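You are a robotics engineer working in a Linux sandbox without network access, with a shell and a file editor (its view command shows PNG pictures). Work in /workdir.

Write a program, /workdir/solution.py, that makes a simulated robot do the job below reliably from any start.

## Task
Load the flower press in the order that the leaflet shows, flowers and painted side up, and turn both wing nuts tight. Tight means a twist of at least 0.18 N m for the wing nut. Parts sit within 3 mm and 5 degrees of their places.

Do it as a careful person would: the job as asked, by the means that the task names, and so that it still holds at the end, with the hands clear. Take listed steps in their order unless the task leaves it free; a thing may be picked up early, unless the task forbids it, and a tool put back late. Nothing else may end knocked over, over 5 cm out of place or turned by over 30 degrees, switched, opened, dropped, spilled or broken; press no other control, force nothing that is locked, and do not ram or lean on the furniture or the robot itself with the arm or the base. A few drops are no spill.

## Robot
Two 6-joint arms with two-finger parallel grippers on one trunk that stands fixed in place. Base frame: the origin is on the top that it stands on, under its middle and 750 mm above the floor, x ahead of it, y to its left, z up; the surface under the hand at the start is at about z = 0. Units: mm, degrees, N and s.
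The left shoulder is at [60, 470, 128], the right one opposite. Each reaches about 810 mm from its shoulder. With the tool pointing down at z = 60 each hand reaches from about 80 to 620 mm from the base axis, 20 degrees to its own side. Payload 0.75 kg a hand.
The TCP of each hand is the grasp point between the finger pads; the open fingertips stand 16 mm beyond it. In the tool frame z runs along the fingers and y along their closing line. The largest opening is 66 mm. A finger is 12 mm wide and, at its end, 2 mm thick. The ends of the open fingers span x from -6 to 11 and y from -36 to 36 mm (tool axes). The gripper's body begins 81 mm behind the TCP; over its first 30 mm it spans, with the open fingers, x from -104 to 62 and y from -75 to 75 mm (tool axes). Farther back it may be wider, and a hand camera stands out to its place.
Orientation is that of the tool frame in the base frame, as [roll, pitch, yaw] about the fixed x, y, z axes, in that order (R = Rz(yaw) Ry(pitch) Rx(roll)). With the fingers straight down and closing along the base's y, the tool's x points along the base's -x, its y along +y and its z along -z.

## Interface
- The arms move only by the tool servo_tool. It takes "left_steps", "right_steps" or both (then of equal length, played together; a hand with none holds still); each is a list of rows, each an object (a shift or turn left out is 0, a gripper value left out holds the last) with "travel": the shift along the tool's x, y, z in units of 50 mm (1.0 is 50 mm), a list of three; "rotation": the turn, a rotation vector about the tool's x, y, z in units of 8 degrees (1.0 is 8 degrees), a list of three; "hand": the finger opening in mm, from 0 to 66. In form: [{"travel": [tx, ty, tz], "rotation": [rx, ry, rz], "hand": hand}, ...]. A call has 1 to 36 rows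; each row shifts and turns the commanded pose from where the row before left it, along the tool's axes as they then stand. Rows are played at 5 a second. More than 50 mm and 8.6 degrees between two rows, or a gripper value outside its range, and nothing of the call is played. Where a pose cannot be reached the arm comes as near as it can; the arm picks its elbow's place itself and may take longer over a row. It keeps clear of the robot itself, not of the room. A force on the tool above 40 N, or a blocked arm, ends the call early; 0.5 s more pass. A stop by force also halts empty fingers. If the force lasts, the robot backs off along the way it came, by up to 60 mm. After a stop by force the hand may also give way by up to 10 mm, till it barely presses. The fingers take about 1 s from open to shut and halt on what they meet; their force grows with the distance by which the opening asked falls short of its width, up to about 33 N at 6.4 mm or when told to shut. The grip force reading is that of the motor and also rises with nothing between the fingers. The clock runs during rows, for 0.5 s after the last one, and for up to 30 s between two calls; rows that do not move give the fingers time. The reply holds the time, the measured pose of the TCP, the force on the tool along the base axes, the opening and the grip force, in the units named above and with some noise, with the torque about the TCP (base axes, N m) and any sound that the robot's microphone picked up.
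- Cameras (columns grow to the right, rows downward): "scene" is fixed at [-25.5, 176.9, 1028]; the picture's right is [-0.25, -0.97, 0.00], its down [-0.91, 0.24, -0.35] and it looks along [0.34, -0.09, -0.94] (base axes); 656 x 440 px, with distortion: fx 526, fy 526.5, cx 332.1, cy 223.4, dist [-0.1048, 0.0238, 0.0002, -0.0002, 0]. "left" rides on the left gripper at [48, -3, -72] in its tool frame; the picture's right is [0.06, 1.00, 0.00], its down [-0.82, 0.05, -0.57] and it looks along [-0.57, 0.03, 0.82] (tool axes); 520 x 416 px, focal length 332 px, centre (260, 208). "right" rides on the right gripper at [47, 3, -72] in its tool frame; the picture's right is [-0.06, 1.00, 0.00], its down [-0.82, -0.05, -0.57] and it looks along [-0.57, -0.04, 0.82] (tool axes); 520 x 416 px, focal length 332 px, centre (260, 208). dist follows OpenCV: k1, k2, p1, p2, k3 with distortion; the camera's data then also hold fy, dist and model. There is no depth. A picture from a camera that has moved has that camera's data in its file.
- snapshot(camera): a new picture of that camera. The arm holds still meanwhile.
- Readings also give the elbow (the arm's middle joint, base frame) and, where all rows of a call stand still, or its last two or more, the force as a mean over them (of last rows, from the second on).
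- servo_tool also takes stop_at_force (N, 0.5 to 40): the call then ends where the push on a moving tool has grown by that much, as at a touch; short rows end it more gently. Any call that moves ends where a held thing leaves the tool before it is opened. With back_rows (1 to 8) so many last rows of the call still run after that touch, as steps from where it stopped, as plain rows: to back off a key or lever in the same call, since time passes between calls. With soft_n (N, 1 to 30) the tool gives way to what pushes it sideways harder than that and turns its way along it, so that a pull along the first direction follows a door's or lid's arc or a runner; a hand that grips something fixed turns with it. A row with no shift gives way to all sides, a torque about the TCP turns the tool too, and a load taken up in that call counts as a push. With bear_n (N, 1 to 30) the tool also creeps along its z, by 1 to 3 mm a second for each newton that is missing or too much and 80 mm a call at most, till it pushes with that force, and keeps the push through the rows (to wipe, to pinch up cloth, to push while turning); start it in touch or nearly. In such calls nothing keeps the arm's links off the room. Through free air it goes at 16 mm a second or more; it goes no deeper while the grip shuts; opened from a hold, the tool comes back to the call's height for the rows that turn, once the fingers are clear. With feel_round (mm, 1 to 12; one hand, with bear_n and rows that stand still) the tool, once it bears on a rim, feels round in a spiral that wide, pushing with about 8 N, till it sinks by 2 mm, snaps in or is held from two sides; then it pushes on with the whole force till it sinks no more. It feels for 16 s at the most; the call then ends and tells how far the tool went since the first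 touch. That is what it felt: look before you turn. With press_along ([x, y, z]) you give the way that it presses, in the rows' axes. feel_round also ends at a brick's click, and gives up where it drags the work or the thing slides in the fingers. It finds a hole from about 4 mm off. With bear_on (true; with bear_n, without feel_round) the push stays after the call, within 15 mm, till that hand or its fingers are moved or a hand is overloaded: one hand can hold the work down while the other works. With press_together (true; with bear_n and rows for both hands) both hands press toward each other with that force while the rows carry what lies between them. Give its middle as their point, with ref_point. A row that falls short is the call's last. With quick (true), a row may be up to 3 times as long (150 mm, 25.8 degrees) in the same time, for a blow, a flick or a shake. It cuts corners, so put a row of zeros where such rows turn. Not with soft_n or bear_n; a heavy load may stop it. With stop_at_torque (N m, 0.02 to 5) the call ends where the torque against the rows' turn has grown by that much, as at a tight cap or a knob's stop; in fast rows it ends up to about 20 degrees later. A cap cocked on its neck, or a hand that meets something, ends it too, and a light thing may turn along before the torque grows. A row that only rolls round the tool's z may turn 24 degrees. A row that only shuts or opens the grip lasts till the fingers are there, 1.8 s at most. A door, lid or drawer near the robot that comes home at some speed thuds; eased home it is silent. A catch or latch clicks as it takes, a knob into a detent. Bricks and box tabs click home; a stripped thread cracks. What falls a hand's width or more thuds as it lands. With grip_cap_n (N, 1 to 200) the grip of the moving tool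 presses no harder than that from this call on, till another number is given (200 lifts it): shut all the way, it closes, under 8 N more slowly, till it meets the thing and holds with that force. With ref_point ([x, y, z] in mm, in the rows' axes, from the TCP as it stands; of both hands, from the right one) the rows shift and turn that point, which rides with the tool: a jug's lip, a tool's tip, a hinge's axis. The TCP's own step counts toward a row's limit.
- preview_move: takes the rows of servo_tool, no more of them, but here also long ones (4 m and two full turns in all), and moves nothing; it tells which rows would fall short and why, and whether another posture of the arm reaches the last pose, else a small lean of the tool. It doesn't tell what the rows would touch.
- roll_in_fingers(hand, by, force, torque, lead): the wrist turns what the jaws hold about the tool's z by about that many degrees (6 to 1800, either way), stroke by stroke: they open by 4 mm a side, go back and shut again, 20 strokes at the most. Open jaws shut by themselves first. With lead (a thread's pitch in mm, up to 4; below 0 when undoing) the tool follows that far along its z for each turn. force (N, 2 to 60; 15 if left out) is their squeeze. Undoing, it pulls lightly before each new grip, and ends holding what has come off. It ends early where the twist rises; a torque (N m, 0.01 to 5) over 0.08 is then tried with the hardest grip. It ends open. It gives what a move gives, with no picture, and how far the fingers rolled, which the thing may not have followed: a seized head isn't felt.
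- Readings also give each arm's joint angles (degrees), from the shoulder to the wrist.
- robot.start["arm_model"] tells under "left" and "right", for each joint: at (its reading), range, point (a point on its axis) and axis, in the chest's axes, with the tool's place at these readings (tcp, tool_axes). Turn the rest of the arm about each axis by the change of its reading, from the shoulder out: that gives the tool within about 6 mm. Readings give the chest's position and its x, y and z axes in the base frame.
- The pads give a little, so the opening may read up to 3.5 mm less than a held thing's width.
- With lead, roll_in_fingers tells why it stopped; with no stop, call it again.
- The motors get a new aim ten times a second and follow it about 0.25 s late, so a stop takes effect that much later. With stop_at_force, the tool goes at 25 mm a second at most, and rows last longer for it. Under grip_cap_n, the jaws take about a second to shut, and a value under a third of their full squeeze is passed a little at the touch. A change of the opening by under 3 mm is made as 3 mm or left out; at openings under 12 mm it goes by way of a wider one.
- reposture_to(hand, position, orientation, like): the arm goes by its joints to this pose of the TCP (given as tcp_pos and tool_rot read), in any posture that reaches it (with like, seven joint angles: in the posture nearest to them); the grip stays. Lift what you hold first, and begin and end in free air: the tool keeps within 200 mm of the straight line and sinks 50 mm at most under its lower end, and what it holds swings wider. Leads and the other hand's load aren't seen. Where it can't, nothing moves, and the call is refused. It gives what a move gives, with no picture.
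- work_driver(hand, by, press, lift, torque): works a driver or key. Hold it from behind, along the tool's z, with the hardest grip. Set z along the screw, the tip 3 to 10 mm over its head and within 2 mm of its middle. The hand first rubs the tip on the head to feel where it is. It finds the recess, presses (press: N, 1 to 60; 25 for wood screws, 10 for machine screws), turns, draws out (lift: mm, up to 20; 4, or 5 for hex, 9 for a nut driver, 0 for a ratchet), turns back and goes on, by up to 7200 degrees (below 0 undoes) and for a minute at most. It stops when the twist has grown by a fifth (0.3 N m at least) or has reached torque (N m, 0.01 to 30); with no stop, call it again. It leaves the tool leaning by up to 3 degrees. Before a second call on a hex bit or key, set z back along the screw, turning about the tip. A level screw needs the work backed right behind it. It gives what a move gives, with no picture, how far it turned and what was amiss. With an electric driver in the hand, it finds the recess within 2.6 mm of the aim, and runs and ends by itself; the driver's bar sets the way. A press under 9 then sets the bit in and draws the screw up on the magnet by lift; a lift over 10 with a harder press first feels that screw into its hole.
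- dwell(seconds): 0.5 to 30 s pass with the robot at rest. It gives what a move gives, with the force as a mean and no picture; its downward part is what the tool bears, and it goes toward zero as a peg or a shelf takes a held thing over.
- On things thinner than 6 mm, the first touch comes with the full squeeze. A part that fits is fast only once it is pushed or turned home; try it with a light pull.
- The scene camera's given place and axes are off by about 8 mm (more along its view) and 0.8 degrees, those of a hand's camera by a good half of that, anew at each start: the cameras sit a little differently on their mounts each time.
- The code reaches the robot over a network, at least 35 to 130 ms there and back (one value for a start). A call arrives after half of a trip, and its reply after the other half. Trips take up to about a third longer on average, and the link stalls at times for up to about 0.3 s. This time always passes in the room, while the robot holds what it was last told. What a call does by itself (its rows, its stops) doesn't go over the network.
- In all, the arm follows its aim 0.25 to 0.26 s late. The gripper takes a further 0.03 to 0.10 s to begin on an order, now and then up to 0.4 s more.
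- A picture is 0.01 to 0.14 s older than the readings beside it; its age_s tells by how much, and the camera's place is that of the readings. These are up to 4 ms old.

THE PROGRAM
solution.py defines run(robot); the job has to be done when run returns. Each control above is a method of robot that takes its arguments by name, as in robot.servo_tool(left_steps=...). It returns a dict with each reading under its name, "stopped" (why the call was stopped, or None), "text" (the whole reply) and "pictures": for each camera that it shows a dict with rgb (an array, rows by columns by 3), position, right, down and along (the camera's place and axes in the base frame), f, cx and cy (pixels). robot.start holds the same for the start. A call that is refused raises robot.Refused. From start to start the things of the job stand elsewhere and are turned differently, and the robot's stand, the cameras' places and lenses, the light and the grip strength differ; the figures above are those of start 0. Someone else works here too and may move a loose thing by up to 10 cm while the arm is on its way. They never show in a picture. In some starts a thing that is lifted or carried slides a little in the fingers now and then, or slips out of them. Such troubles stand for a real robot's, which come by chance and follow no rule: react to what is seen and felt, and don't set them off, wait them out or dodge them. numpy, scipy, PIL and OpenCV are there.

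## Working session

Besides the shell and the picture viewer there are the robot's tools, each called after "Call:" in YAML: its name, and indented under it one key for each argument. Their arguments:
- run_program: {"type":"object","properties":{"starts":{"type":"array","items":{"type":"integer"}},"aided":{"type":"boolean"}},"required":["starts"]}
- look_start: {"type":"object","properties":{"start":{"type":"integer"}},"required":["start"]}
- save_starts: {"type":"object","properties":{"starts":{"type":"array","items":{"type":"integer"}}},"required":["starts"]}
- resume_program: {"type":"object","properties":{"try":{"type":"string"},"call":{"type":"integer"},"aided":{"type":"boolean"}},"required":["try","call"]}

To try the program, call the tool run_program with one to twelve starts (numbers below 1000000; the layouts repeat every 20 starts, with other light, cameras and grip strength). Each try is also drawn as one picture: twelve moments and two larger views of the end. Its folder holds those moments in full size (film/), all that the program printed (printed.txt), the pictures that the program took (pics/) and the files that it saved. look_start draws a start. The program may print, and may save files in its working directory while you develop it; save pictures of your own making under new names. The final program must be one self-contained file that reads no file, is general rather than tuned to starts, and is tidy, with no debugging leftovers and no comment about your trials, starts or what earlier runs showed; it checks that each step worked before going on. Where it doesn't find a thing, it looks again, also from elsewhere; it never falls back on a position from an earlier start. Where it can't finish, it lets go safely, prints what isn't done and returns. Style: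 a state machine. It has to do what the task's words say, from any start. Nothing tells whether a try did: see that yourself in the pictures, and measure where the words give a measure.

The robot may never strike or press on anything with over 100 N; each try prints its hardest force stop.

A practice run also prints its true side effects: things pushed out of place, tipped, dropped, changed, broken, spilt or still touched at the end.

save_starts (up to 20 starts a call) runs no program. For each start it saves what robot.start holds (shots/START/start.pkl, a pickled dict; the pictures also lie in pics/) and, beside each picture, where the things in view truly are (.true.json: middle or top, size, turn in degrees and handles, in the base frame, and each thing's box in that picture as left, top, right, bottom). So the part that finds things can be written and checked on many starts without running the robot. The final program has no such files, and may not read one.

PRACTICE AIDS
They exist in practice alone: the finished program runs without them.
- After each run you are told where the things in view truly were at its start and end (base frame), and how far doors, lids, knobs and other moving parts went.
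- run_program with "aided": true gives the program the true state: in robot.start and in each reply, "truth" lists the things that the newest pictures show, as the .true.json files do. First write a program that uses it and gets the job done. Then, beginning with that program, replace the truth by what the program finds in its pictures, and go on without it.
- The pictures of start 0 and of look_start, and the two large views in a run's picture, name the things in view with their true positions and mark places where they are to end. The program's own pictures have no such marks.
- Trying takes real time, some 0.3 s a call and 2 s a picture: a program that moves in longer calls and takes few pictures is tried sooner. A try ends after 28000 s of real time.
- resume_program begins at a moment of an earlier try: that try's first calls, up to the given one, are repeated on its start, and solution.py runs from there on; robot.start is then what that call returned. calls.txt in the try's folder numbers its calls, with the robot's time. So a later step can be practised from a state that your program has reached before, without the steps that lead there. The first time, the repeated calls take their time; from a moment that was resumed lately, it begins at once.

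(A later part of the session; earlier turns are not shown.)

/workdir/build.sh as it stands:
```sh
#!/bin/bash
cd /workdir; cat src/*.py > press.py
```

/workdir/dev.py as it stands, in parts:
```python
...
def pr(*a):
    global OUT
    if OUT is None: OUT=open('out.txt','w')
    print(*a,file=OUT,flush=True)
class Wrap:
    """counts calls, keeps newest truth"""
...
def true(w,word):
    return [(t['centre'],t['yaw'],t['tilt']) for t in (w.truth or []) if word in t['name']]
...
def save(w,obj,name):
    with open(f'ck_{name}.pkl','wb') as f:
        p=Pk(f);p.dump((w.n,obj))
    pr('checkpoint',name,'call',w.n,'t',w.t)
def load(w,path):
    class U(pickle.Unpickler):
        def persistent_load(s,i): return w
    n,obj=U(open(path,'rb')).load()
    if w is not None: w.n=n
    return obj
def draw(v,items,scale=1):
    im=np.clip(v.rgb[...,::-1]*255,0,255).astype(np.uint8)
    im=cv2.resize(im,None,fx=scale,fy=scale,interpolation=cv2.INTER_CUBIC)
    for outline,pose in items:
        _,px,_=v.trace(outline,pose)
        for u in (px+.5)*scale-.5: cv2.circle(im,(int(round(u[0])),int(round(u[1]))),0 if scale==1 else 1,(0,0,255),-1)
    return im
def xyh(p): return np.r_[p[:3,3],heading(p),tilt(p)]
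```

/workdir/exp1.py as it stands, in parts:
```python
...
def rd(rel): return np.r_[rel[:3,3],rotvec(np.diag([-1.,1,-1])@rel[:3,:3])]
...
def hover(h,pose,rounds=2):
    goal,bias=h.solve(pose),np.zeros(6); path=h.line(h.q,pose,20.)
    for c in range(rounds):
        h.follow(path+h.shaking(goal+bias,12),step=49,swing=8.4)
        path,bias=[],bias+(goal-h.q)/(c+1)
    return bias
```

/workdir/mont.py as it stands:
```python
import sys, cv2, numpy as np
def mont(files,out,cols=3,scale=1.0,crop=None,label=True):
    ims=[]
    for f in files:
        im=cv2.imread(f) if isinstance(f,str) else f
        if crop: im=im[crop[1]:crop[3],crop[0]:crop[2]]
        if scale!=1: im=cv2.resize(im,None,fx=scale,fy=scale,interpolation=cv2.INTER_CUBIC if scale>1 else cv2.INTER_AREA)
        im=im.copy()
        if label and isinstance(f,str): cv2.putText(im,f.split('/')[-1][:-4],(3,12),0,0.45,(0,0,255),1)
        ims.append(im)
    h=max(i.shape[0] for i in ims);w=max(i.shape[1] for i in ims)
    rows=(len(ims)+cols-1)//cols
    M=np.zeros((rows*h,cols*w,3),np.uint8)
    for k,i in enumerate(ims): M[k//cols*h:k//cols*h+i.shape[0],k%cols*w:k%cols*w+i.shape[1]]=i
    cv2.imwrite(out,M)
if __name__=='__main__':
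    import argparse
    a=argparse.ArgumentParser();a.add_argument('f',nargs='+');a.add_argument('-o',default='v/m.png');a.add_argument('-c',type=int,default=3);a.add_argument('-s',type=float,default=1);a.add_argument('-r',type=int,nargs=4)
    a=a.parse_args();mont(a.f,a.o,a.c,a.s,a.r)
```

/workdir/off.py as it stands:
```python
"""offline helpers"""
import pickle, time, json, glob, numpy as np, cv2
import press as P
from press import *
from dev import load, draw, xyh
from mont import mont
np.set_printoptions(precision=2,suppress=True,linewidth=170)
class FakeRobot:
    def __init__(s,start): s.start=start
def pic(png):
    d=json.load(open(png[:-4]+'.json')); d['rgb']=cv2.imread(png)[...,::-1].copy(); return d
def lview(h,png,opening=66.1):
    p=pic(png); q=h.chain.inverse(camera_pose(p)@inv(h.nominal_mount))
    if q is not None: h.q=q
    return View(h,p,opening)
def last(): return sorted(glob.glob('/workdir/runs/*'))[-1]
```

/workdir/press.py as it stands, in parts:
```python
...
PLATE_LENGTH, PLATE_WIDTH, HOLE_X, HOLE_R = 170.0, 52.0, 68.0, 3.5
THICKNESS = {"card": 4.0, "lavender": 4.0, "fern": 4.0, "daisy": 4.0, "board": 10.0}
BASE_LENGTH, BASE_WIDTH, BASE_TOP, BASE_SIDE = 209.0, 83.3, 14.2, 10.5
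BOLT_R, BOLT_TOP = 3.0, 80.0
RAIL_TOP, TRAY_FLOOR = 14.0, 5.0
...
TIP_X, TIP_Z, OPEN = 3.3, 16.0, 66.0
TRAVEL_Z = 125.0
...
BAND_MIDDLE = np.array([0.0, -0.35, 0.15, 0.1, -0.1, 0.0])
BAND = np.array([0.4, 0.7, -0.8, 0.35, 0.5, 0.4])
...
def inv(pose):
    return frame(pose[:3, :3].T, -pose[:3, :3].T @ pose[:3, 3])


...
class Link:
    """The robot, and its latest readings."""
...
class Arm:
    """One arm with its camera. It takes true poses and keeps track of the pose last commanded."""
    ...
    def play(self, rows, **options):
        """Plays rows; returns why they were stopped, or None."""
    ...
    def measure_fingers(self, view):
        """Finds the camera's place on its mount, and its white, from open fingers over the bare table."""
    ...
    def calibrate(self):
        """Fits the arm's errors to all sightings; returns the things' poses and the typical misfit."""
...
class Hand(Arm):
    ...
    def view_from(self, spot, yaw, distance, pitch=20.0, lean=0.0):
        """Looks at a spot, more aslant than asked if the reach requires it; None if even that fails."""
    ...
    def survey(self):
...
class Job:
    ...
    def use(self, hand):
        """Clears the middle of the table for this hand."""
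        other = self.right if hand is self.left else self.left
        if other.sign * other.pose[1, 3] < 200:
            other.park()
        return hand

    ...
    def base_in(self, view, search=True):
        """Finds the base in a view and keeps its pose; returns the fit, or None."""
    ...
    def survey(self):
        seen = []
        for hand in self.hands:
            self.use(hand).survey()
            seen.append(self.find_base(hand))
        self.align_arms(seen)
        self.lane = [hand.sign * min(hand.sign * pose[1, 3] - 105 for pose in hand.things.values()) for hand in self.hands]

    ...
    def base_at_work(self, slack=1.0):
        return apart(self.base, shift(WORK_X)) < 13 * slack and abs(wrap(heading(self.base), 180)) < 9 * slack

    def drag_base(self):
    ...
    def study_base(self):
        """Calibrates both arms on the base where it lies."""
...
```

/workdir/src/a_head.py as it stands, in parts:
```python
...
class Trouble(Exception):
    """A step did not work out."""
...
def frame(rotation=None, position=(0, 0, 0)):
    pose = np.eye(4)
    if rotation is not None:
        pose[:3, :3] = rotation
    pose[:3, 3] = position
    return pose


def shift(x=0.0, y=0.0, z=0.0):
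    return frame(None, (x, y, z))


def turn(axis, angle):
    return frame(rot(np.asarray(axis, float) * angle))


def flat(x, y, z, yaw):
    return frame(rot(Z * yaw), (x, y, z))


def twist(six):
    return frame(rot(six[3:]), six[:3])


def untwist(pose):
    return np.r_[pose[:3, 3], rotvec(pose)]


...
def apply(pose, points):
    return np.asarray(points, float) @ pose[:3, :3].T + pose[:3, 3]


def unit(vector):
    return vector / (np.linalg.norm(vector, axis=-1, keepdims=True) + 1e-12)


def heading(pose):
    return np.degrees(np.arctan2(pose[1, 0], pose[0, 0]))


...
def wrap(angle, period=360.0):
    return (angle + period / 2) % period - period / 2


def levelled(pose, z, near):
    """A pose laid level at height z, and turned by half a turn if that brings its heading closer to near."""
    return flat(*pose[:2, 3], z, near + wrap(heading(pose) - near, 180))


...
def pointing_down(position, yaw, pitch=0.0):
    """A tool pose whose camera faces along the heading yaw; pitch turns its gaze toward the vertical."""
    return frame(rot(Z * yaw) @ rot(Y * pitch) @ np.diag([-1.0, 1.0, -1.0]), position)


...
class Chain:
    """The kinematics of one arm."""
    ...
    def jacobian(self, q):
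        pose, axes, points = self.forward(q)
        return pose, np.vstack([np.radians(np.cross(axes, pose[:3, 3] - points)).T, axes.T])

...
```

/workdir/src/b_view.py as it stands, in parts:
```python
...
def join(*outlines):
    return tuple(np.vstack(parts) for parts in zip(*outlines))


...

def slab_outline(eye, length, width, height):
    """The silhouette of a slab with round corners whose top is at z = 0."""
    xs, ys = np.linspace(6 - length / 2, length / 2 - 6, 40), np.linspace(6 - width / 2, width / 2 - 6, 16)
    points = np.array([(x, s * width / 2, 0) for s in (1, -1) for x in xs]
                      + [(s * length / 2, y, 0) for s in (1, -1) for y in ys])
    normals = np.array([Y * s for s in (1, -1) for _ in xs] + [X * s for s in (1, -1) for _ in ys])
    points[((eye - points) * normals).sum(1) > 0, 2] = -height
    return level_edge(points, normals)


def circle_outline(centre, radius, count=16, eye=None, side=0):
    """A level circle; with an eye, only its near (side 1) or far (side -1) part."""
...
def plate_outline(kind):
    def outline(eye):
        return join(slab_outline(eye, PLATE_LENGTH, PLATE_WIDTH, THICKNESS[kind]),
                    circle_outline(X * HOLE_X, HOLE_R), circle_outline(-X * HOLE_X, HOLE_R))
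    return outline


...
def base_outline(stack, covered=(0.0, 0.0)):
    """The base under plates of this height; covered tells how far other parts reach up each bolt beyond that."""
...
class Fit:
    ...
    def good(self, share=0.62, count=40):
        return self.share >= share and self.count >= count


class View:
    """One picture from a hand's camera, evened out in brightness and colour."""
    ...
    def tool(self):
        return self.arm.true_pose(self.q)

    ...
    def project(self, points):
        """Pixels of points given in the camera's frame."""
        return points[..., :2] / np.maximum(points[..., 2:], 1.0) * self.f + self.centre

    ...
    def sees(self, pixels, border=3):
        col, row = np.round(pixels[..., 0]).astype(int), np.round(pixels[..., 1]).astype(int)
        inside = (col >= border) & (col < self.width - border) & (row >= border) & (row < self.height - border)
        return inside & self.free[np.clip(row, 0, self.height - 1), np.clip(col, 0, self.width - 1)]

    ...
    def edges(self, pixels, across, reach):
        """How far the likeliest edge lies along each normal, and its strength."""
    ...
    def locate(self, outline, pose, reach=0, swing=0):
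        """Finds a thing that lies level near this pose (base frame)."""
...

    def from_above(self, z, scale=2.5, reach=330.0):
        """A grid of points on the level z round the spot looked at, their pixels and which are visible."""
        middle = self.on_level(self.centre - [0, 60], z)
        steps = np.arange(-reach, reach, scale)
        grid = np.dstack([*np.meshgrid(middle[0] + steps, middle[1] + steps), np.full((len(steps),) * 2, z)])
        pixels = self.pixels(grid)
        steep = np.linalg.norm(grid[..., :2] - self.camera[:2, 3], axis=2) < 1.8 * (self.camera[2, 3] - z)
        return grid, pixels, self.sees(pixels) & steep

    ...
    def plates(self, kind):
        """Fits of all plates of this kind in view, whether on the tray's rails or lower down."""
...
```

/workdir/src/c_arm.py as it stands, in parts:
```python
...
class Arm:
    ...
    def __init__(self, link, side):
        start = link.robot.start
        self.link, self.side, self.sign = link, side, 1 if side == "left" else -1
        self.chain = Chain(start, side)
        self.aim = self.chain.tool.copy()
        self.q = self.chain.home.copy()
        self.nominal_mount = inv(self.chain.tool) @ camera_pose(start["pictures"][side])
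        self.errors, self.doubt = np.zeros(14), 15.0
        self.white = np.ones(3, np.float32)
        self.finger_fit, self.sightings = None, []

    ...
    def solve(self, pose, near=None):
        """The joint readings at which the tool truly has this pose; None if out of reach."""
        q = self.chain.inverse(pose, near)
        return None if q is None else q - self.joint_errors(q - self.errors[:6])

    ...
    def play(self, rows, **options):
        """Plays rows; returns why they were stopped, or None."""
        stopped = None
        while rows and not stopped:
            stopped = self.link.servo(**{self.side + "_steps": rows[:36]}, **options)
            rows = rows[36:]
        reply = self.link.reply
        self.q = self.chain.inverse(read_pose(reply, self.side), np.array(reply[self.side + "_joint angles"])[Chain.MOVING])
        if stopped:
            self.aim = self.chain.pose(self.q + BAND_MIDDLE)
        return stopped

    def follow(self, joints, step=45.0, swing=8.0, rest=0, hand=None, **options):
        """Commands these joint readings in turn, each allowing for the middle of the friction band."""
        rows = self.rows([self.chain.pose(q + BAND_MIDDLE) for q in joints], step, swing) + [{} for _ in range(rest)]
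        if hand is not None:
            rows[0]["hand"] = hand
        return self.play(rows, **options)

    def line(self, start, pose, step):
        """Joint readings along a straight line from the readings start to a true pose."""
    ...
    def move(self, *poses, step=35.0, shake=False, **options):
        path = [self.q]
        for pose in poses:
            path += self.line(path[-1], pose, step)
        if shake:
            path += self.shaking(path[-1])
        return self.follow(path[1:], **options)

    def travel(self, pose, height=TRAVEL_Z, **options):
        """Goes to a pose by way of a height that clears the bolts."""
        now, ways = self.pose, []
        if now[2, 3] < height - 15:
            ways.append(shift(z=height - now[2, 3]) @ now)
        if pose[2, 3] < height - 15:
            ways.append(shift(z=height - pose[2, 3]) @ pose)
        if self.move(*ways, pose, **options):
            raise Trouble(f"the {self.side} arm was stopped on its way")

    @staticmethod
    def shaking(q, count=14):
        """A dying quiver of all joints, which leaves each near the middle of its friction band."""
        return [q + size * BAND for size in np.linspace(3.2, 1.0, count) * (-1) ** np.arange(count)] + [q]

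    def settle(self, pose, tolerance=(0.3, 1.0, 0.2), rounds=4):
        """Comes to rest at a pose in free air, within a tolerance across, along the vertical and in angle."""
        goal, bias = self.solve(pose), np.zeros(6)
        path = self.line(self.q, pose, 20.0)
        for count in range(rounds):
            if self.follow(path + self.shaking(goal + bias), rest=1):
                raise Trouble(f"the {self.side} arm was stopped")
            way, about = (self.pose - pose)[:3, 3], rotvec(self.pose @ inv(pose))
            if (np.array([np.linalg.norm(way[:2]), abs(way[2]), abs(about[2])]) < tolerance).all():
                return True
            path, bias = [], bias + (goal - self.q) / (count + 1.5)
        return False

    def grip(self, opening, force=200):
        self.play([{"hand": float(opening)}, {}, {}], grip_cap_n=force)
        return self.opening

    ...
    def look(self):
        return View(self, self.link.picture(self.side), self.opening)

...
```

```bash
cd /workdir && python3 - <<'EOF'
s=open('src/c_arm.py').read()
a=s.index("    def settle"); b=s.index("    def grip(self")
s=s[:a]+'''    def hover(self, pose, rounds=2):
        """Shakes the arm to rest at a pose in free air; returns what has to be added to joint commands there."""
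        goal, bias = self.solve(pose), np.zeros(6)
        path = self.line(self.q, pose, 20.0)
        for count in range(1, rounds + 1):
            self.follow(path + self.shaking(goal + bias))
            path, bias = [], bias + (goal - self.q) / count
        return bias

    def anchor(self):
        """Makes the commanded pose known again after a call that was stopped."""
        read = self.chain.pose(self.q)
        angles = [np.arctan2(read[2, 1], read[2, 2]), -np.arcsin(read[2, 0]), np.arctan2(read[1, 0], read[0, 0])]
        try:
            self.link.reply = self.link.robot.reposture_to(
                hand=self.side, position=read[:3, 3].tolist(), orientation=np.degrees(angles).tolist(),
                like=self.link.reply[self.side + "_joint angles"])
            self.aim, self.adrift = read, False
        except self.link.robot.Refused:
            pass

'''+s[b:]
s=s.replace("""            self.aim = self.chain.pose(self.q + BAND_MIDDLE)
        return stopped""","""            self.aim, self.adrift = self.chain.pose(self.q + BAND_MIDDLE), True
        return stopped""")
s=s.replace("self.aim = self.chain.tool.copy()","self.aim, self.adrift = self.chain.tool.copy(), False")
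s=s.replace("def shaking(q, count=14)","def shaking(q, count=12)")
s=s.replace("def follow(self, joints, step=45.0, swing=8.0,","def follow(self, joints, step=48.0, swing=8.4,")
s=s.replace("""            raise Trouble(f"the {self.side} arm was stopped on its way")
""","""            raise Trouble(f"the {self.side} arm was stopped on its way")
        if self.adrift and pose[2, 3] > 95:
            self.anchor()
""")
open('src/c_arm.py','w').write(s)
s=open('src/b_view.py').read()
s=s.replace("""    def from_above(self""","""    def held_plate(self, kind, held):
        \"\"\"The fit of a plate between the fingers, near this pose in the tool's frame; it is masked out afterwards.\"\"\"
        prior = inv(self.arm.mount) @ held
        fits = [self.fit(plate_outline(kind), prior @ shift(x, 0, z) @ turn(Y, pitch), (3, 0.7, 4, 0.5, 3, 0.7),
                         (6, 4, 3, 2, 2), prior) for x in (0, 2.5, -2.5) for z, pitch in ((0, 0), (-3, 0), (0, 3), (0, -3))]
        fit = max(fits, key=lambda fit: fit.count)
        corners = np.array([[1, 1, 0], [-1, 1, 0], [-1, -1, 0], [1, -1, 0]]) * [PLATE_LENGTH / 2 + 2, PLATE_WIDTH / 2 + 1.5, 0]
        mask = cv2.fillPoly(np.zeros(self.free.shape, np.uint8),
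                            [np.round(self.project(apply(fit.pose, corners))).astype(np.int32)], 1)
        self.free = self.free & (mask == 0)
        fit.pose = self.arm.mount @ fit.pose
        return fit

    def from_above(self""")
open('src/b_view.py','w').write(s)
EOF
cat > src/f_plates.py <<'EOF'

    # Plates

    def find_plate(self, hand, kind):
        """The pose of a loose plate of this kind, measured from close by."""
        name = min((name for name in hand.things if name[0] == kind), key=lambda name: hand.things[name][0, 3])
        pose = hand.things.pop(name)
        pose = levelled(pose, pose[2, 3], -hand.sign * 90)
        view = hand.view_from(pose[:3, 3], heading(pose), 200)
        fit = view.locate(plate_outline(kind), pose, 8, 6)
        if not fit.good(0.7):
            raise Trouble(f"the {kind} is not where it was")
        return levelled(fit.pose, pose[2, 3], heading(pose))

    def pick_plate(self, hand, kind):
        plate = self.find_plate(hand, kind)
        grasp = pointing_down((*plate[:2, 3], TRAY_FLOOR + TIP_Z), heading(plate)) @ shift(-TIP_X)
        hand.move(shift(z=30) @ grasp, step=25)
        hand.hover(shift(z=1) @ grasp, 2)
        held = inv(hand.pose) @ plate
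        if abs(hand.grip(0, 20) - PLATE_WIDTH + 1) > 3:
            raise Trouble(f"the {kind} was missed")
        hand.move(shift(z=TRAVEL_Z - grasp[2, 3]) @ grasp)
        return frame(np.diag([-1.0, 1.0, -1.0]), held[:3, 3] * [1, 0, 1])

    def sight_bolts(self, hand, kind, held):
        """Measures the held plate, and the base past either side of it."""
        seen = []
        for side in (hand.sign, -hand.sign):
            base = levelled(self.base, BOLT_TOP + THICKNESS[kind] + 18, 0)
            hand.travel(base @ shift(y=side * 52) @ inv(held), height=110, rest=2)
            view = hand.look()
            fit = view.held_plate(kind, held)
            if not fit.good(0.6):
                raise Trouble(f"the {kind} is not in the hand as it should be")
            held = fit.pose
            fit = view.locate(base_outline(self.stack), self.base, 8, 4)
            if not fit.good(0.6, 20):
                raise Trouble("the base is not where it was")
            self.base = levelled(fit.pose, BASE_TOP, heading(self.base))
            seen.append(np.r_[self.base[:3, 3], heading(self.base)])
        self.base = flat(*np.mean(seen, 0))
        return held

    def thread(self, hand, on_tips, depth=12.0):
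        """Lowers a held part, quivering, past the pose in which it meets the bolt tips; returns how far it sank."""
        bias = hand.hover(shift(z=8) @ on_tips)
        self.hook("hover", hand, on_tips)
        path = [hand.solve(shift(z=z) @ on_tips) for z in np.linspace(7, 0, 8)]
        sinking = -np.eye(6)[1] / hand.chain.jacobian(path[-1])[1][2, 1]
        path += [path[-1] + sinking * z for z in np.linspace(1, depth, 14)]
        hand.follow([q + bias + 2.2 * (-1) ** i * BAND for i, q in enumerate(path)] + [path[-1] + bias])
        return (on_tips - hand.pose)[2, 3]

    def lay_plate(self, kind):
        hand = self.use(self.left if kind == "card" else self.right)
        held = self.pick_plate(hand, kind)
        for _ in range(6):
            held = self.sight_bolts(hand, kind, held)
            on_tips = levelled(self.base, BOLT_TOP + THICKNESS[kind], 0) @ inv(held)
            self.held = held
            sunk = self.thread(hand, on_tips)
            fit = hand.look().held_plate(kind, held)
            plate = hand.pose @ fit.pose
            ends = BOLT_TOP + THICKNESS[kind] - apply(plate, [X * HOLE_X, -X * HOLE_X])[:, 2]
            self.hook("end", hand, on_tips, sunk, ends, fit)
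            if ends.min() > 4:
                break
            hand.move(shift(z=20) @ on_tips, step=10)
            held = fit.pose
        else:
            raise Trouble(f"the {kind} does not go onto the bolts")
        low = shift(z=BASE_TOP + self.stack + TIP_Z - 1 - on_tips[2, 3]) @ on_tips
        hand.move(low, step=8)
        hand.grip(OPEN)
        hand.move(shift(z=TRAVEL_Z - low[2, 3]) @ low)
        self.stack += THICKNESS[kind]
        view = hand.view_from(self.base[:3, 3] - X * 25, wrap(heading(self.base), 180), 230, 10)
        self.base_in(view)
        self.hook("laid", hand, view, kind)
EOF
./build.sh
cat > solution.py <<'EOF'
import sys; sys.path.insert(0,'/workdir')
from exp1 import *
ORDER=['card','lavender','card','fern','card','daisy','card','board']
def run(robot):
    w=Wrap(robot)
    def hook(J,what,h,*a):
        if what=='hover':
            tb=true(w,'base'); h.look()
            tp=[t for t in w.truth if t['centre'][2]>60 and t['size'][0]==170]
            b=levelled(J.base,BASE_TOP,0); est=untwist(inv(b)@h.pose@J.held)
            if tb and tp:
                T=flat(*tb[0][0][:2],BASE_TOP,wrap(tb[0][1],180)); d=apply(inv(T),np.array(tp[0]['centre'])+[0,0,tp[0]['size'][2]/2])
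                pr(' hover',h.side,'est',est,'true-est',d-est[:3],'held',rd(J.held))
        if what=='end':
            pr('   end',untwist(inv(a[0]@J.held)@h.pose@J.held)[:3],'ends',a[2],'slip',rd(a[3].pose)-rd(J.held),'IN' if a[2].min()>4 else 'OUT')
        if what=='laid':
            v,kind=a; f=v.locate(plate_outline(kind),shift(z=J.stack)@J.base)
            pr('laid',kind,xyh(J.base),true(w,'base'),'top',untwist(inv(J.base)@f.pose),round(f.share,2),w.t)
    Job.hook=hook
    J=Job(w)
    J.survey()
    for i in range(7):
        if J.base_at_work(): break
        J.drag_base()
    J.study_base(); pr('base',xyh(J.base),true(w,'base'),w.t)
    save(w,J,'ready')
    for i,k in enumerate(ORDER):
        J.lay_plate(k); save(w,J,f'p{i+1}')
EOF
```

```text
(no output)
```

Call:
run_program:
  starts: [0,6]
  aided: true

```text
start 0: the program crashed; ended at 364 s after 191 calls; force stops 0; side effects: press card is still touched; picture: runs/016_start0/film.png
truly, at the start (base frame, mm): flower press base middle [343.0, -36.0, 41.0], turned 4.0 degrees; corrugated card middle [241.0, 291.0, 16.0], turned -84.0 degrees; lavender blotter middle [395.0, -220.0, 16.0], turned -91.0 degrees; corrugated card middle [315.0, 297.0, 16.0], turned -85.0 degrees; fern blotter middle [245.0, -220.0, 16.0], turned -90.0 degrees; corrugated card middle [391.0, 304.0, 16.0], turned -86.0 degrees; daisy blotter middle [319.0, -220.0, 16.0], turned -89.0 degrees; corrugated card middle [464.0, 310.0, 16.0], turned -87.0 degrees; painted top board middle [469.0, -220.0, 19.0], turned -90.0 degrees; bobbin spacer middle [344.0, 447.0, 12.0], turned -91.0 degrees; washer middle [247.0, -350.0, 15.0], turned -90.0 degrees; bobbin spacer middle [390.0, 429.0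, 12.0], turned 105.0 degrees; washer middle [302.0, -350.0, 15.0], turned -90.0 degrees; wing nut middle [356.0, -377.0, 12.0], turned -28.0 degrees; wing nut middle [549.0, -217.0, 6.0], turned 83.0 degrees; blotter tray middle [357.0, -255.0, 9.0], turned -90.0 degrees
truly, at the end (base frame, mm): flower press base middle [280.0, -2.0, 41.0], turned -5.0 degrees; corrugated card middle [281.0, -2.0, 18.0], turned -5.0 degrees; lavender blotter middle [281.0, -2.0, 22.0], turned 175.0 degrees; corrugated card middle [281.0, -3.0, 26.0], turned -5.0 degrees; fern blotter middle [281.0, -2.0, 30.0], turned 175.0 degrees; corrugated card middle [282.0, 49.0, 95.0], turned -3.0 degrees; daisy blotter middle [319.0, -221.0, 16.0], turned -89.0 degrees; corrugated card middle [464.0, 310.0, 16.0], turned -87.0 degrees; painted top board middle [469.0, -221.0, 19.0], turned -90.0 degrees; bobbin spacer middle [344.0, 448.0, 12.0], turned -91.0 degrees; washer middle [247.0, -351.0, 15.0], turned -90.0 degrees; bobbin spacer middle [390.0, 429.0, 12.0], turned 105.0 degrees; washer middle [302.0, -351.0, 15.0], turned -90.0 degrees; wing nut middle [356.0, -378.0, 12.0], turned -28.0 degrees; wing nut middle [549.0, -217.0, 6.0], turned 83.0 degrees; blotter tray middle [357.0, -256.0, 9.0], turned -90.0 degrees
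Traceback (most recent call last):
  File "solution.py", line 28, in run
    J.lay_plate(k); save(w,J,f'p{i+1}')
    ~~~~~~~~~~~^^^
  File "/workdir/press.py", line 1032, in lay_plate
    held = self.sight_bolts(hand, kind, held)
  File "/workdir/press.py", line 1012, in sight_bolts
    raise Trouble("the base is not where it was")
press.Trouble: the base is not where it was

start 6: the program crashed; ended at 378 s after 197 calls; force stops 0; side effects: press card is still touched; picture: runs/016_start6/film.png
truly, at the start (base frame, mm): flower press base middle [274.0, 21.0, 41.0], turned -9.0 degrees; corrugated card middle [221.0, 338.0, 16.0], turned -90.0 degrees; lavender blotter middle [390.0, -215.0, 16.0], turned -93.0 degrees; corrugated card middle [295.0, 335.0, 16.0], turned -91.0 degrees; fern blotter middle [241.0, -211.0, 16.0], turned -92.0 degrees; corrugated card middle [371.0, 333.0, 16.0], turned -92.0 degrees; daisy blotter middle [315.0, -213.0, 16.0], turned -91.0 degrees; corrugated card middle [445.0, 331.0, 16.0], turned -93.0 degrees; painted top board middle [464.0, -217.0, 19.0], turned -92.0 degrees; bobbin spacer middle [336.0, 476.0, 12.0], turned 67.0 degrees; washer middle [239.0, -341.0, 15.0], turned -92.0 degrees; bobbin spacer middle [379.0, 490.0, 12.0], turned 179.0 degrees; washer middle [294.0, -342.0, 15.0], turned -92.0 degrees; wing nut middle [369.0, -342.0, 15.0], turned -12.0 degrees; wing nut middle [556.0, -272.0, 6.0], turned -34.0 degrees; blotter tray middle [352.0, -249.0, 9.0], turned -92.0 degrees
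truly, at the end (base frame, mm): flower press base middle [272.0, 10.0, 41.0], turned -2.0 degrees; corrugated card middle [273.0, 9.0, 18.0], turned -2.0 degrees; lavender blotter middle [273.0, 10.0, 22.0], turned 178.0 degrees; corrugated card middle [272.0, 62.0, 100.0], turned -2.0 degrees; fern blotter middle [241.0, -211.0, 16.0], turned -92.0 degrees; corrugated card middle [371.0, 333.0, 16.0], turned -92.0 degrees; daisy blotter middle [315.0, -213.0, 16.0], turned -91.0 degrees; corrugated card middle [445.0, 331.0, 16.0], turned -93.0 degrees; painted top board middle [465.0, -217.0, 19.0], turned -92.0 degrees; bobbin spacer middle [336.0, 476.0, 12.0], turned 67.0 degrees; washer middle [239.0, -341.0, 15.0], turned -92.0 degrees; bobbin spacer middle [379.0, 490.0, 12.0], turned 179.0 degrees; washer middle [294.0, -342.0, 15.0], turned -92.0 degrees; wing nut middle [369.0, -342.0, 15.0], turned -12.0 degrees; wing nut middle [556.0, -272.0, 6.0], turned -34.0 degrees; blotter tray middle [352.0, -249.0, 9.0], turned -92.0 degrees
Traceback (most recent call last):
  File "solution.py", line 28, in run
    J.lay_plate(k); save(w,J,f'p{i+1}')
    ~~~~~~~~~~~^^^
  File "/workdir/press.py", line 1032, in lay_plate
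    held = self.sight_bolts(hand, kind, held)
  File "/workdir/press.py", line 1012, in sight_bolts
    raise Trouble("the base is not where it was")
press.Trouble: the base is not where it was
```

```bash
cd /workdir; for d in $(ls -d runs/* | tail -2); do echo $d; grep -v checkpoint $d/out.txt | cut -c1-220; done
```

```text
runs/016_start0
base [275.67  -4.91  14.2   -5.25   0.  ] [([280.0, -3.0, 41.0], -5.0, 0)] 125.4
 hover left est [-0.63  1.61 76.34  0.46  0.18  0.1 ] true-est [-0.54  0.3   1.46] held [ 4.96 -0.    5.26 -0.03 -0.03 -0.23]
   end [ 0.46  1.59 -8.48] ends [8.77 8.21] slip [-0.05  0.03  0.01  0.03 -0.16  0.06] IN
laid card [276.89  -4.34  14.2   -5.58   0.  ] [([281.0, -4.0, 41.0], -5.0, 0)] top [ 1.2   0.21  4.94  0.01 -0.05  0.41] 0.54 166.8
 hover right est [ 0.65  1.42 79.63  0.22 -0.04 -0.  ] true-est [-2.73 -0.59  2.17] held [ 5.05  0.44  4.56 -0.36  0.45 -0.2 ]
   end [-1.25  0.31 -0.95] ends [0.72 0.99] slip [ 0.03  0.03 -0.09  0.14 -0.08 -0.01] OUT
 hover right est [-1.53 -0.7  74.47 -0.39  0.05  0.01] true-est [-1.37 -0.56  1.33] held [ 5.27  0.41  4.38 -0.09  0.37 -0.22]
   end [ 0.88 -1.49 -8.65] ends [8.3  8.89] slip [ 0.47  0.06 -0.05 -0.02 -0.35  0.02] IN
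laid lavender [275.81  -5.17  14.2   -5.1    0.  ] [([280.0, -3.0, 41.0], -5.0, 0)] top [ 0.97  0.54  9.27 -0.02  0.03 -0.19] 0.92 226.0
 hover left est [ 1.56  0.51 79.2  -0.44 -0.04  0.1 ] true-est [ 0.44 -0.34  0.6 ] held [ 3.08  0.01  4.14 -0.15 -0.17  0.11]
   end [  0.67   1.71 -11.37] ends [11.39 11.37] slip [-0.04  0.03  0.   -0.02 -0.45  0.  ] IN
laid card [276.55  -3.11  14.2   -5.59   0.  ] [([281.0, -3.0, 41.0], -5.0, 0)] top [ 1.13  0.15 13.1   0.02 -0.11 -0.3 ] 0.66 266.8
 hover right est [-0.16 -1.6  76.14 -0.17  0.14 -0.06] true-est [-2.66 -0.65  1.66] held [ 4.09  0.43  6.05 -0.2   0.33  0.02]
   end [-3.26  0.55 -0.88] ends [0.77 0.86] slip [ 0.04  0.   -0.07  0.08 -0.17 -0.03] OUT
 hover right est [-0.28 -0.18 77.21 -0.06  0.14 -0.03] true-est [-2.71 -0.08  1.59] held [ 4.07  0.41  5.99 -0.08  0.2   0.05]
   end [ 0.86 -1.3  -7.37] ends [7.54 7.11] slip [-0.11  0.06 -0.05 -0.12 -0.12 -0.07] IN
laid fern [275.44  -4.29  14.2   -5.11   0.  ] [([280.0, -2.0, 41.0], -5.0, 0)] top [ 0.66  0.79 16.96 -0.03  0.14 -0.03] 0.9 326.0
 hover left est [-0.35  0.55 74.74  0.12  0.23 -0.07] true-est [-1.46 -2.71  1.06] held [ 3.75  0.01  5.91 -0.23 -0.16  0.16]
   end [ 0.3  -0.8  -0.35] ends [ 0.74 -0.13] slip [ 0.08  0.02 -0.05  0.01  0.45  0.05] OUT
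runs/016_start6
base [273.72   6.18  14.2   -0.57   0.  ] [([273.0, 7.0, 41.0], -2.0, 0)] 128.1
 hover left est [ 0.25  1.78 78.21  0.08 -0.04  0.18] true-est [-3.32  0.11  1.59] held [ 0.54 -0.53  6.31  0.14  0.97  0.15]
   end [ 0.89 -2.18 -0.1 ] ends [-0.36  0.48] slip [ 0.11  0.01 -0.04  0.1  -0.4   0.02] OUT
 hover left est [ 1.84  0.35 76.1   0.1   0.1  -0.28] true-est [-1.84 -0.35  1.7 ] held [ 0.64 -0.54  6.19  0.21  0.61  0.18]
   end [ 0.14 -2.54 -0.26] ends [-0.25  0.61] slip [ 0.05  0.03 -0.08  0.03 -0.45  0.04] OUT
 hover left est [ 0.52  0.21 75.03  0.17  0.29 -0.18] true-est [0.45 0.83 1.77] held [ 0.77 -0.54  6.    0.28  0.19  0.19]
   end [ 0.37 -3.15  1.74] ends [-0.15  0.57] slip [ 0.76  0.02  1.94 -0.06 -0.07  0.15] OUT
 hover left est [-1.24 -1.14 74.49 -0.14  0.07 -0.08] true-est [0.28 0.1  1.31] held [ 1.53 -0.54  7.83  0.17  0.08  0.34]
   end [-4.69 -0.83 -0.48] ends [0.05 0.74] slip [ 0.05  0.02 -0.09 -0.   -0.25  0.01] OUT
 hover left est [ 0.58 -0.34 78.81 -0.43 -0.02 -0.02] true-est [-2.58  0.27  0.99] held [ 1.52 -0.53  7.67  0.19 -0.11  0.36]
   end [ 0.14 -0.25 -0.28] ends [-0.24  0.58] slip [ 0.1   0.01 -0.11  0.03 -0.32 -0.  ] OUT
 hover left est [ 2.67 -1.41 80.38 -0.66 -0.24 -0.01] true-est [0.37 0.52 1.42] held [ 1.48 -0.55  7.46  0.28 -0.33  0.35]
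   end [ -0.64   2.16 -11.19] ends [10.78 11.46] slip [ 0.39 -0.02 -0.07 -0.05 -0.64  0.03] IN
laid card [272.87   6.86  14.2   -0.88   0.  ] [([273.0, 8.0, 41.0], -2.0, 0)] top [ 1.29 -0.74  4.08 -0.   -0.01 -0.11] 0.58 260.0
 hover right est [-1.72 -1.57 74.91 -0.37  0.3   0.04] true-est [-1.21 -0.54  0.89] held [ 1.15 -0.8   4.88 -0.21 -0.09 -0.09]
   end [-2.27  2.07  0.21] ends [ 0.06 -0.9 ] slip [-0.04  0.03 -0.21 -0.07  0.43 -0.05] OUT
 hover right est [-0.06 -0.81 80.32  0.28 -0.07 -0.17] true-est [-1.9  -0.26  0.48] held [ 1.34 -0.81  4.69 -0.24  0.17 -0.12]
   end [-1.5   0.62  0.53] ends [-0.28 -1.  ] slip [-0.12  0.04 -0.11 -0.07  0.57 -0.02] OUT
 hover right est [ 0.82  0.44 78.42  0.31  0.07 -0.38] true-est [-1.82 -0.48  0.38] held [ 1.14 -0.79  4.6  -0.4   0.61 -0.1 ]
   end [-1.31  2.78  0.22] ends [-0.1  -0.73] slip [ 0.07  0.02 -0.2  -0.01  0.49 -0.05] OUT
 hover right est [-0.36  0.87 80.34  0.27 -0.32 -0.14] true-est [-1.64 -0.94  0.46] held [ 1.15 -0.79  4.4  -0.51  1.02 -0.14]
   end [ -1.12  -2.36 -12.46] ends [12.92 11.72] slip [-0.2   0.   -0.14  0.08  0.07 -0.05] IN
laid lavender [271.96   9.35  14.2   -0.85   0.  ] [([272.0, 10.0, 41.0], -2.0, 0)] top [ 1.3   0.66  8.88 -0.04  0.1  -0.1 ] 0.92 356.9
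```

```bash
cd /workdir && ls runs/016_start0/pics | grep png | tail -32 | tr '\n' ' '; python3 - <<'EOF'
import cv2,glob,numpy as np
from mont import mont
L=sorted(glob.glob('/workdir/runs/016_start0/pics/*left.png'))
R=sorted(glob.glob('/workdir/runs/016_start0/pics/*right.png'))
a=cv2.imread(L[-1]); b=cv2.imread(R[-2]); c=cv2.imread(R[-1]); d=cv2.imread(L[-4])
z=lambda im,x,y: cv2.resize(im[y:y+100,x:x+155],None,fx=4,fy=4,interpolation=cv2.INTER_CUBIC)
cv2.imwrite('v/m.png',np.vstack([np.hstack([z(a,175,290),z(b,190,290)]),np.hstack([cv2.resize(c,(620,496)),cv2.resize(a,(620,496))])]))
EOF
```

```text
110_right.png 118_right.png 120_right.png 124_right.png 126_right.png 130_right.png 132_right.png 135_right.png 138_right.png 143_right.png 146_left.png 155_left.png 157_left.png 160_left.png 163_left.png 168_left.png 171_right.png 179_right.png 181_right.png 185_right.png 187_right.png 190_right.png 192_right.png 196_right.png 198_right.png 203_right.png 207_left.png 214_left.png 217_left.png 220_left.png 222_left.png 225_left.png 
```

View /workdir/v/m.png

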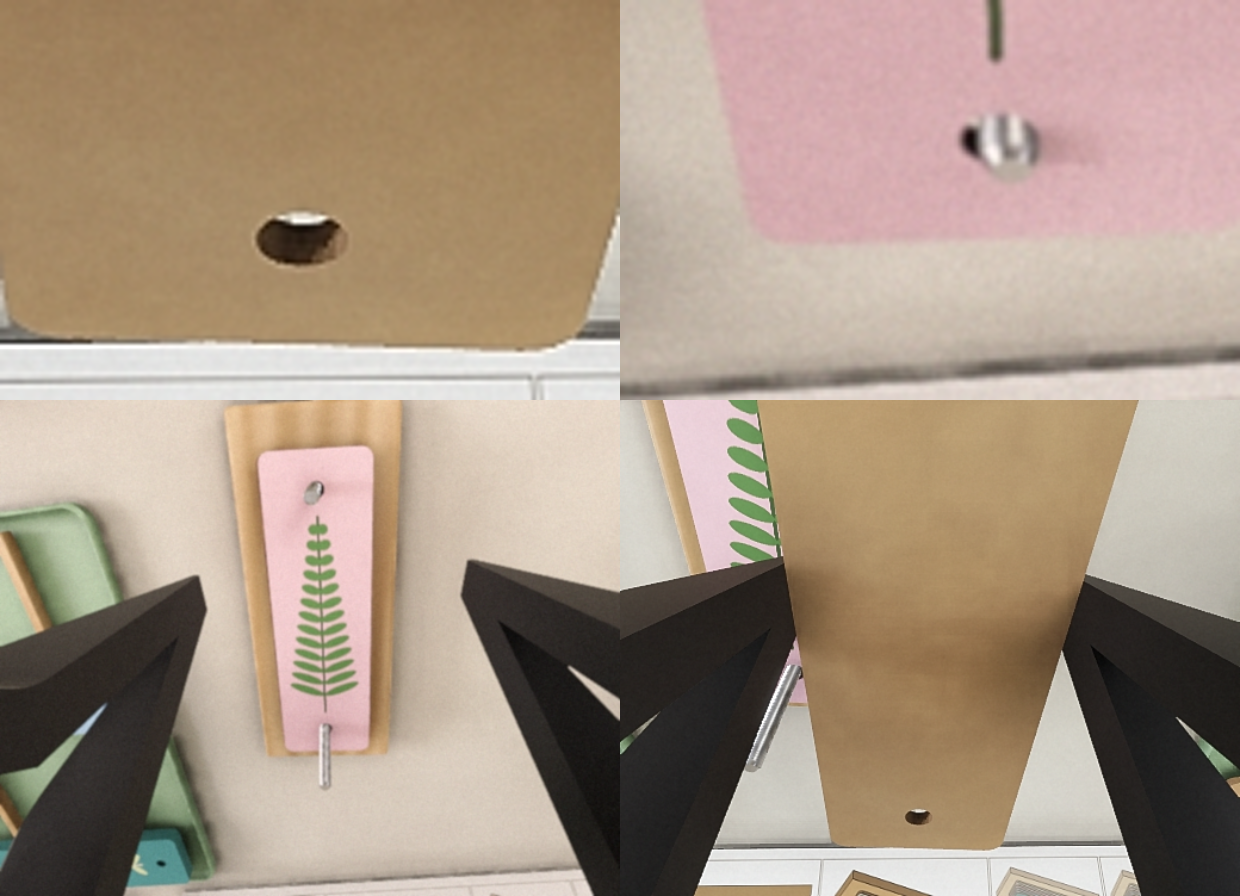

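```bash
cd /workdir && cat > t4.py <<'EOF'
from off import *
def slab(eye,length,width,height,rho,inset=0):
    xs, ys = np.linspace(8 - length / 2, length / 2 - 8, 40), np.linspace(8 - width / 2, width / 2 - 8, 16)
    points = np.array([(x, s * width / 2, 0) for s in (1, -1) for x in xs] + [(s * length / 2, y, 0) for s in (1, -1) for y in ys])
    normals = np.array([Y * s for s in (1, -1) for _ in xs] + [X * s for s in (1, -1) for _ in ys])
    out=((eye - points) * normals).sum(1); near=out>0
    points[:,2]=np.where(near,rho-height,-rho); points-=(rho+inset)*normals
    points+=rho*unit(normals*(eye[2]-points[:,2:])-np.outer(out,Z))
    return points,normals,np.cross(Z,normals),near
data=[]
for st in (0,3,6):
    d=pickle.load(open(f'runs/005_start{st}/data.pkl','rb'))
    L=Link(FakeRobot(d['start']))
    for h in('right','left'):
        A=Arm(L,h);S=[s for s in d['shots'] if s['cam']==h]
        def view(s):
            A.q=np.array(s['r'][h+'_joint angles'])[Chain.MOVING];return View(A,s['pic'],s['r'][h+'_gripper_width'])
        A.measure_fingers(view(S[0]))
        for s in [s for s in S if s['tag'] in('tray','base')][::2]:
            v=view(s)
            if s['tag']=='tray':
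                for k in (['card'] if h=='left' else ['lavender','fern','daisy','board']):
                    data+=[(k,v,f.seen) for f in v.plates(k) if f.count>110]
            else:
                b=v.base(0,(0,0))
                if b and b.count>120: data.append(('base',v,b.seen))
for k,v,s in data: v.raw=v.rgb=v.red=v.blue=v.bright=None; v.arm=None
pickle.dump(data,open('/tmp/fits.pkl','wb')); print(len(data))
EOF
time python3 t4.py
cat > t5.py <<'EOF'
from off import *
src=open('t4.py').read(); exec(src[src.index('def slab'):src.index('data=[]')])
data=pickle.load(open('/tmp/fits.pkl','rb'))
from scipy.optimize import least_squares
for kind in ('card','lavender','fern','daisy','board'):
    items=[]
    for k,v,pose in data:
        if k!=kind: continue
        eye=inv(pose)[:3,3]
        def model(p,eye=eye,kind=kind):
            P_,N,T,near=slab(eye,170,52,THICKNESS[kind],p[0],p[1])
            P_=P_+N*near[:,None]*p[2]
            return join((P_,N,T),*[circle_outline(np.array([x,0,0]),3.5+p[3]) for x in (68,-68)])
        pts,N,T=model(np.zeros(4))
        px=v.project(apply(pose,pts)); ac=unit((v.project(apply(pose,pts+.1*T))-px)[:,::-1]*[1,-1])
        off,s=v.edges(px,ac,2); ok=v.sees(px)&(s>2)
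        items.append((v,pose,model,px+off[:,None]*ac,ac,ok))
    items=items[:40]
    p=np.zeros(4); poses=[it[1] for it in items]
    for rnd in range(8):
        H=np.eye(4)*1e-3;g=np.zeros(4);tot=[]
        for i,(v,_,model,tg,ac,ok) in enumerate(items):
            f=lambda x: ((v.project(apply(poses[i]@twist(x[:6]),model(p+x[6:])[0]))-tg)*ac).sum(1)[ok]
            r=f(np.zeros(10)); wt=1/np.sqrt(1+(r/.35)**2); Jm=np.stack([(f(e*.01)-r)/.01 for e in np.eye(10)],1)*wt[:,None]; r=r*wt
            A=Jm[:,:6];B=Jm[:,6:];Ai=np.linalg.pinv(A); poses[i]=poses[i]@twist(-Ai@r)
            Bp=B-A@Ai@B; H+=Bp.T@Bp; g+=Bp.T@r; tot.append(np.median(abs(r)))
        if rnd<7: p=p-np.linalg.solve(H,g)
    print(kind,len(items),'rho,inset,near,hole',p,'sd',np.sqrt(np.diag(np.linalg.inv(H)))*.3,np.mean(tot))
EOF
python3 t5.py
```

```text
80
card 15 rho,inset,near,hole [ 0.25 -0.12 -0.55  0.23] sd [0.07 0.02 0.02 0.01] 0.10770148371514177
lavender 15 rho,inset,near,hole [ 0.04 -0.18 -0.24  0.07] sd [0.08 0.03 0.02 0.01] 0.10602543864022937
fern 0 rho,inset,near,hole [0. 0. 0. 0.] sd [9.49 9.49 9.49 9.49] nan
daisy 5 rho,inset,near,hole [ 0.03 -0.28  0.   -0.04] sd [0.12 0.02 9.49 0.02] 0.07472090738141682
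board 2 rho,inset,near,hole [-8.98  2.7  -1.44 -0.25] sd [0.65 0.24 0.13 0.04] 0.1320648477389854
real	1m32.020s
user	1m31.385s
sys	0m0.900s
numpy/_core/fromnumeric.py:3860: RuntimeWarning: Mean of empty slice.
  return _methods._mean(a, axis=axis, dtype=dtype,
numpy/_core/_methods.py:144: RuntimeWarning: invalid value encountered in scalar divide
  ret = ret.dtype.type(ret / rcount)
```

```bash
cd /workdir && cat > t6.py <<'EOF'
from off import *
J=load(None,'runs/016_start6/ck_ready.pkl'); h=J.left
pl,_=h.calibrate(); b=levelled(pl[h.sightings[-1][1]],BASE_TOP,0); print(xyh(b))
held=frame(np.diag([-1.,1,-1]),[1,0,6]); ims=[]
for f in sorted(glob.glob('runs/016_start6/pics/*left.png')):
    v=lview(h,f,51)
    t=v.tool
    if not (85<t[2,3]<125 and 30<abs(t[1,3]-6)<70 and abs(t[0,3]-273)<10): continue
    fit=v.held_plate('card',held)
    if not fit.good(): continue
    held=fit.pose
    fb=v.locate(base_outline(0),b,8,4); f2=v.locate(base_outline(0),b)
    tj=f[:-4]+'.true.json'
    print(f[-12:],held[:3,3],xyh(fb.pose),fb.count,round(fb.share,2),'|',xyh(f2.pose),f2.count)
    if len(ims)<6 and hasattr(fb,'seen'): ims.append(draw(v,[(base_outline(0),fb.seen)],2)[250:700,(180 if t[1,3]>0 else 560):][:,:300])
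cv2.imwrite('v/m.png',np.hstack(ims[:4]))
EOF
python3 t6.py
```

```text
[273.71   6.72  14.2   -0.75   0.  ]
092_left.png [ 0.54 -0.52  6.39] [271.     7.75  14.16  -0.71   0.09] 31 0.97 | [270.97   7.77  14.17  -0.72   0.09] 31
094_left.png [ 0.54 -0.53  6.31] [273.77   6.28  14.09  -0.54   0.11] 53 0.88 | [273.77   6.28  14.09  -0.54   0.11] 53
104_left.png [ 0.59 -0.55  6.25] [272.59   7.42  14.09  -1.     0.16] 34 0.94 | [272.59   7.42  14.09  -1.     0.16] 34
106_left.png [ 0.65 -0.53  6.19] [273.68   6.07  14.12  -0.57   0.05] 43 0.86 | [273.68   6.07  14.12  -0.57   0.05] 43
116_left.png [ 0.59 -0.54  6.12] [273.06   7.18  14.12  -1.09   0.14] 32 0.89 | [273.06   7.18  14.12  -1.09   0.14] 32
118_left.png [ 0.79 -0.54  6.  ] [274.02   6.46  14.16  -0.46   0.05] 34 0.83 | [274.02   6.46  14.16  -0.46   0.05] 34
127_left.png [ 1.56 -0.55  7.89] [273.66   7.12  14.07  -1.17   0.07] 21 0.84 | [273.66   7.12  14.07  -1.17   0.07] 21
130_left.png [ 1.54 -0.54  7.83] [274.     6.16  14.13  -0.48   0.07] 34 0.79 | [274.     6.16  14.13  -0.48   0.07] 34
139_left.png [ 1.58 -0.54  7.76] [271.29   7.51  14.17  -0.68   0.09] 29 0.91 | [271.29   7.51  14.17  -0.68   0.09] 29
141_left.png [ 1.5  -0.53  7.68] [273.37   6.31  14.18  -0.62   0.07] 47 0.82 | [273.88   6.35  14.17  -0.48   0.04] 49
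150_left.png [ 1.53 -0.54  7.57] [273.84   7.22  14.11  -1.38   0.1 ] 27 0.9 | [273.84   7.22  14.11  -1.38   0.1 ] 27
152_left.png [ 1.5  -0.55  7.46] [273.82   6.43  14.12  -0.51   0.08] 37 0.84 | [273.82   6.43  14.12  -0.51   0.08] 37
232_left.png [ 4.4  -0.55  8.96] [269.65  10.55  14.18  -0.97   0.01] 17 0.81 | [272.07  10.35  14.05  -1.62   0.07] 21
```

View /workdir/v/m.png

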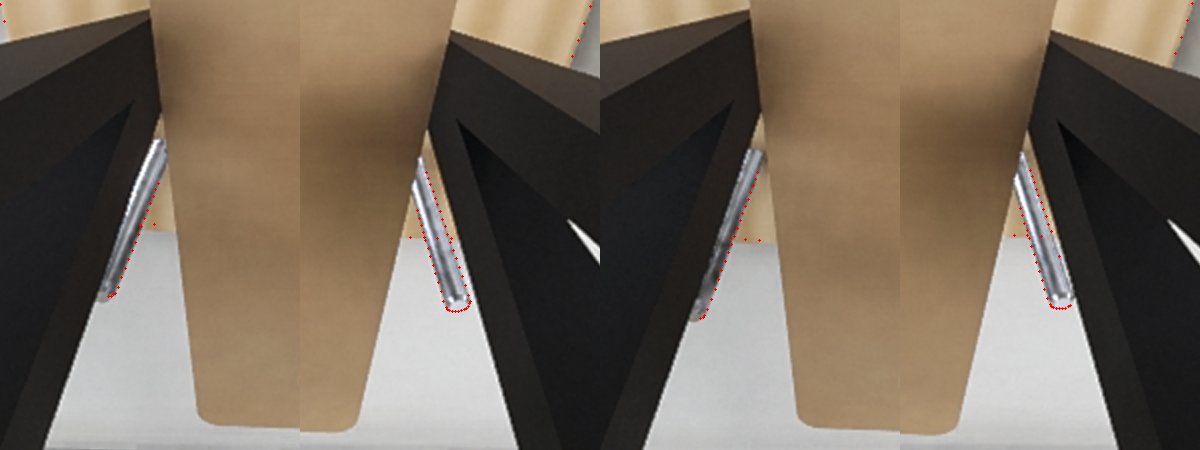

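```bash
cd /workdir && grep checkpoint runs/016_start6/out.txt runs/016_start0/out.txt; cat > solution.py <<'EOF'
import sys; sys.path.insert(0,'/workdir')
from exp1 import *
def run(robot):
    w=Wrap(robot); J=load(w,'/workdir/runs/016_start6/ck_ready.pkl')
    for h in (J.right,J.left):
        J.use(h); b=levelled(J.base,BASE_TOP,0)
        g=pointing_down(b[:3,3]+[-60,0,110],heading(b))
        h.travel(g)
        def m():
            f=h.look().locate(base_outline(0),b); return (xyh(f.pose)-xyh(b))[:4]
        for k in range(6):
            h.hover(g,1); a=m(); q=h.pose; h.play([{}]*4); pr(h.side,'shake',a,'later',m(),(h.pose-q)[:3,3])
        for d in ([15,0,0],[-15,0,0],[0,15,0],[0,-15,0],[0,0,15],[0,0,-15])*1:
            h.move(shift(*d)@g,g,step=8,rest=2); pr(h.side,'from',d,m())
EOF
```

```text
runs/016_start6/out.txt:checkpoint ready call 63 t 128.1
runs/016_start6/out.txt:checkpoint p1 call 135 t 260.0
runs/016_start6/out.txt:checkpoint p2 call 187 t 356.9
runs/016_start0/out.txt:checkpoint ready call 63 t 125.4
runs/016_start0/out.txt:checkpoint p1 call 85 t 166.8
runs/016_start0/out.txt:checkpoint p2 call 117 t 226.0
runs/016_start0/out.txt:checkpoint p3 call 139 t 266.8
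runs/016_start0/out.txt:checkpoint p4 call 171 t 326.0
```

Call:
resume_program:
  try: "016_start6"
  call: 63

```text
start 6: the program ran to its end; ended at 222 s after 75 calls; force stops 0; side effects: none; picture: runs/017_start6/film.png
truly, at the start (base frame, mm): flower press base middle [274.0, 21.0, 41.0], turned -9.0 degrees; corrugated card middle [221.0, 338.0, 16.0], turned -90.0 degrees; lavender blotter middle [390.0, -215.0, 16.0], turned -93.0 degrees; corrugated card middle [295.0, 335.0, 16.0], turned -91.0 degrees; fern blotter middle [241.0, -211.0, 16.0], turned -92.0 degrees; corrugated card middle [371.0, 333.0, 16.0], turned -92.0 degrees; daisy blotter middle [315.0, -213.0, 16.0], turned -91.0 degrees; corrugated card middle [445.0, 331.0, 16.0], turned -93.0 degrees; painted top board middle [464.0, -217.0, 19.0], turned -92.0 degrees; bobbin spacer middle [336.0, 476.0, 12.0], turned 67.0 degrees; washer middle [239.0, -341.0, 15.0], turned -92.0 degrees; bobbin spacer middle [379.0, 490.0, 12.0], turned 179.0 degrees; washer middle [294.0, -342.0, 15.0], turned -92.0 degrees; wing nut middle [369.0, -342.0, 15.0], turned -12.0 degrees; wing nut middle [556.0, -272.0, 6.0], turned -34.0 degrees; blotter tray middle [352.0, -249.0, 9.0], turned -92.0 degrees
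truly, at the end (base frame, mm): flower press base middle [273.0, 7.0, 41.0], turned -2.0 degrees; corrugated card middle [221.0, 338.0, 16.0], turned -90.0 degrees; lavender blotter middle [390.0, -215.0, 16.0], turned -93.0 degrees; corrugated card middle [295.0, 335.0, 16.0], turned -91.0 degrees; fern blotter middle [241.0, -211.0, 16.0], turned -92.0 degrees; corrugated card middle [371.0, 333.0, 16.0], turned -92.0 degrees; daisy blotter middle [315.0, -213.0, 16.0], turned -91.0 degrees; corrugated card middle [445.0, 331.0, 16.0], turned -93.0 degrees; painted top board middle [464.0, -217.0, 19.0], turned -92.0 degrees; bobbin spacer middle [336.0, 476.0, 12.0], turned 67.0 degrees; washer middle [239.0, -341.0, 15.0], turned -92.0 degrees; bobbin spacer middle [379.0, 490.0, 12.0], turned 179.0 degrees; washer middle [294.0, -342.0, 15.0], turned -92.0 degrees; wing nut middle [369.0, -342.0, 15.0], turned -12.0 degrees; wing nut middle [556.0, -272.0, 6.0], turned -34.0 degrees; blotter tray middle [352.0, -249.0, 9.0], turned -92.0 degrees
```

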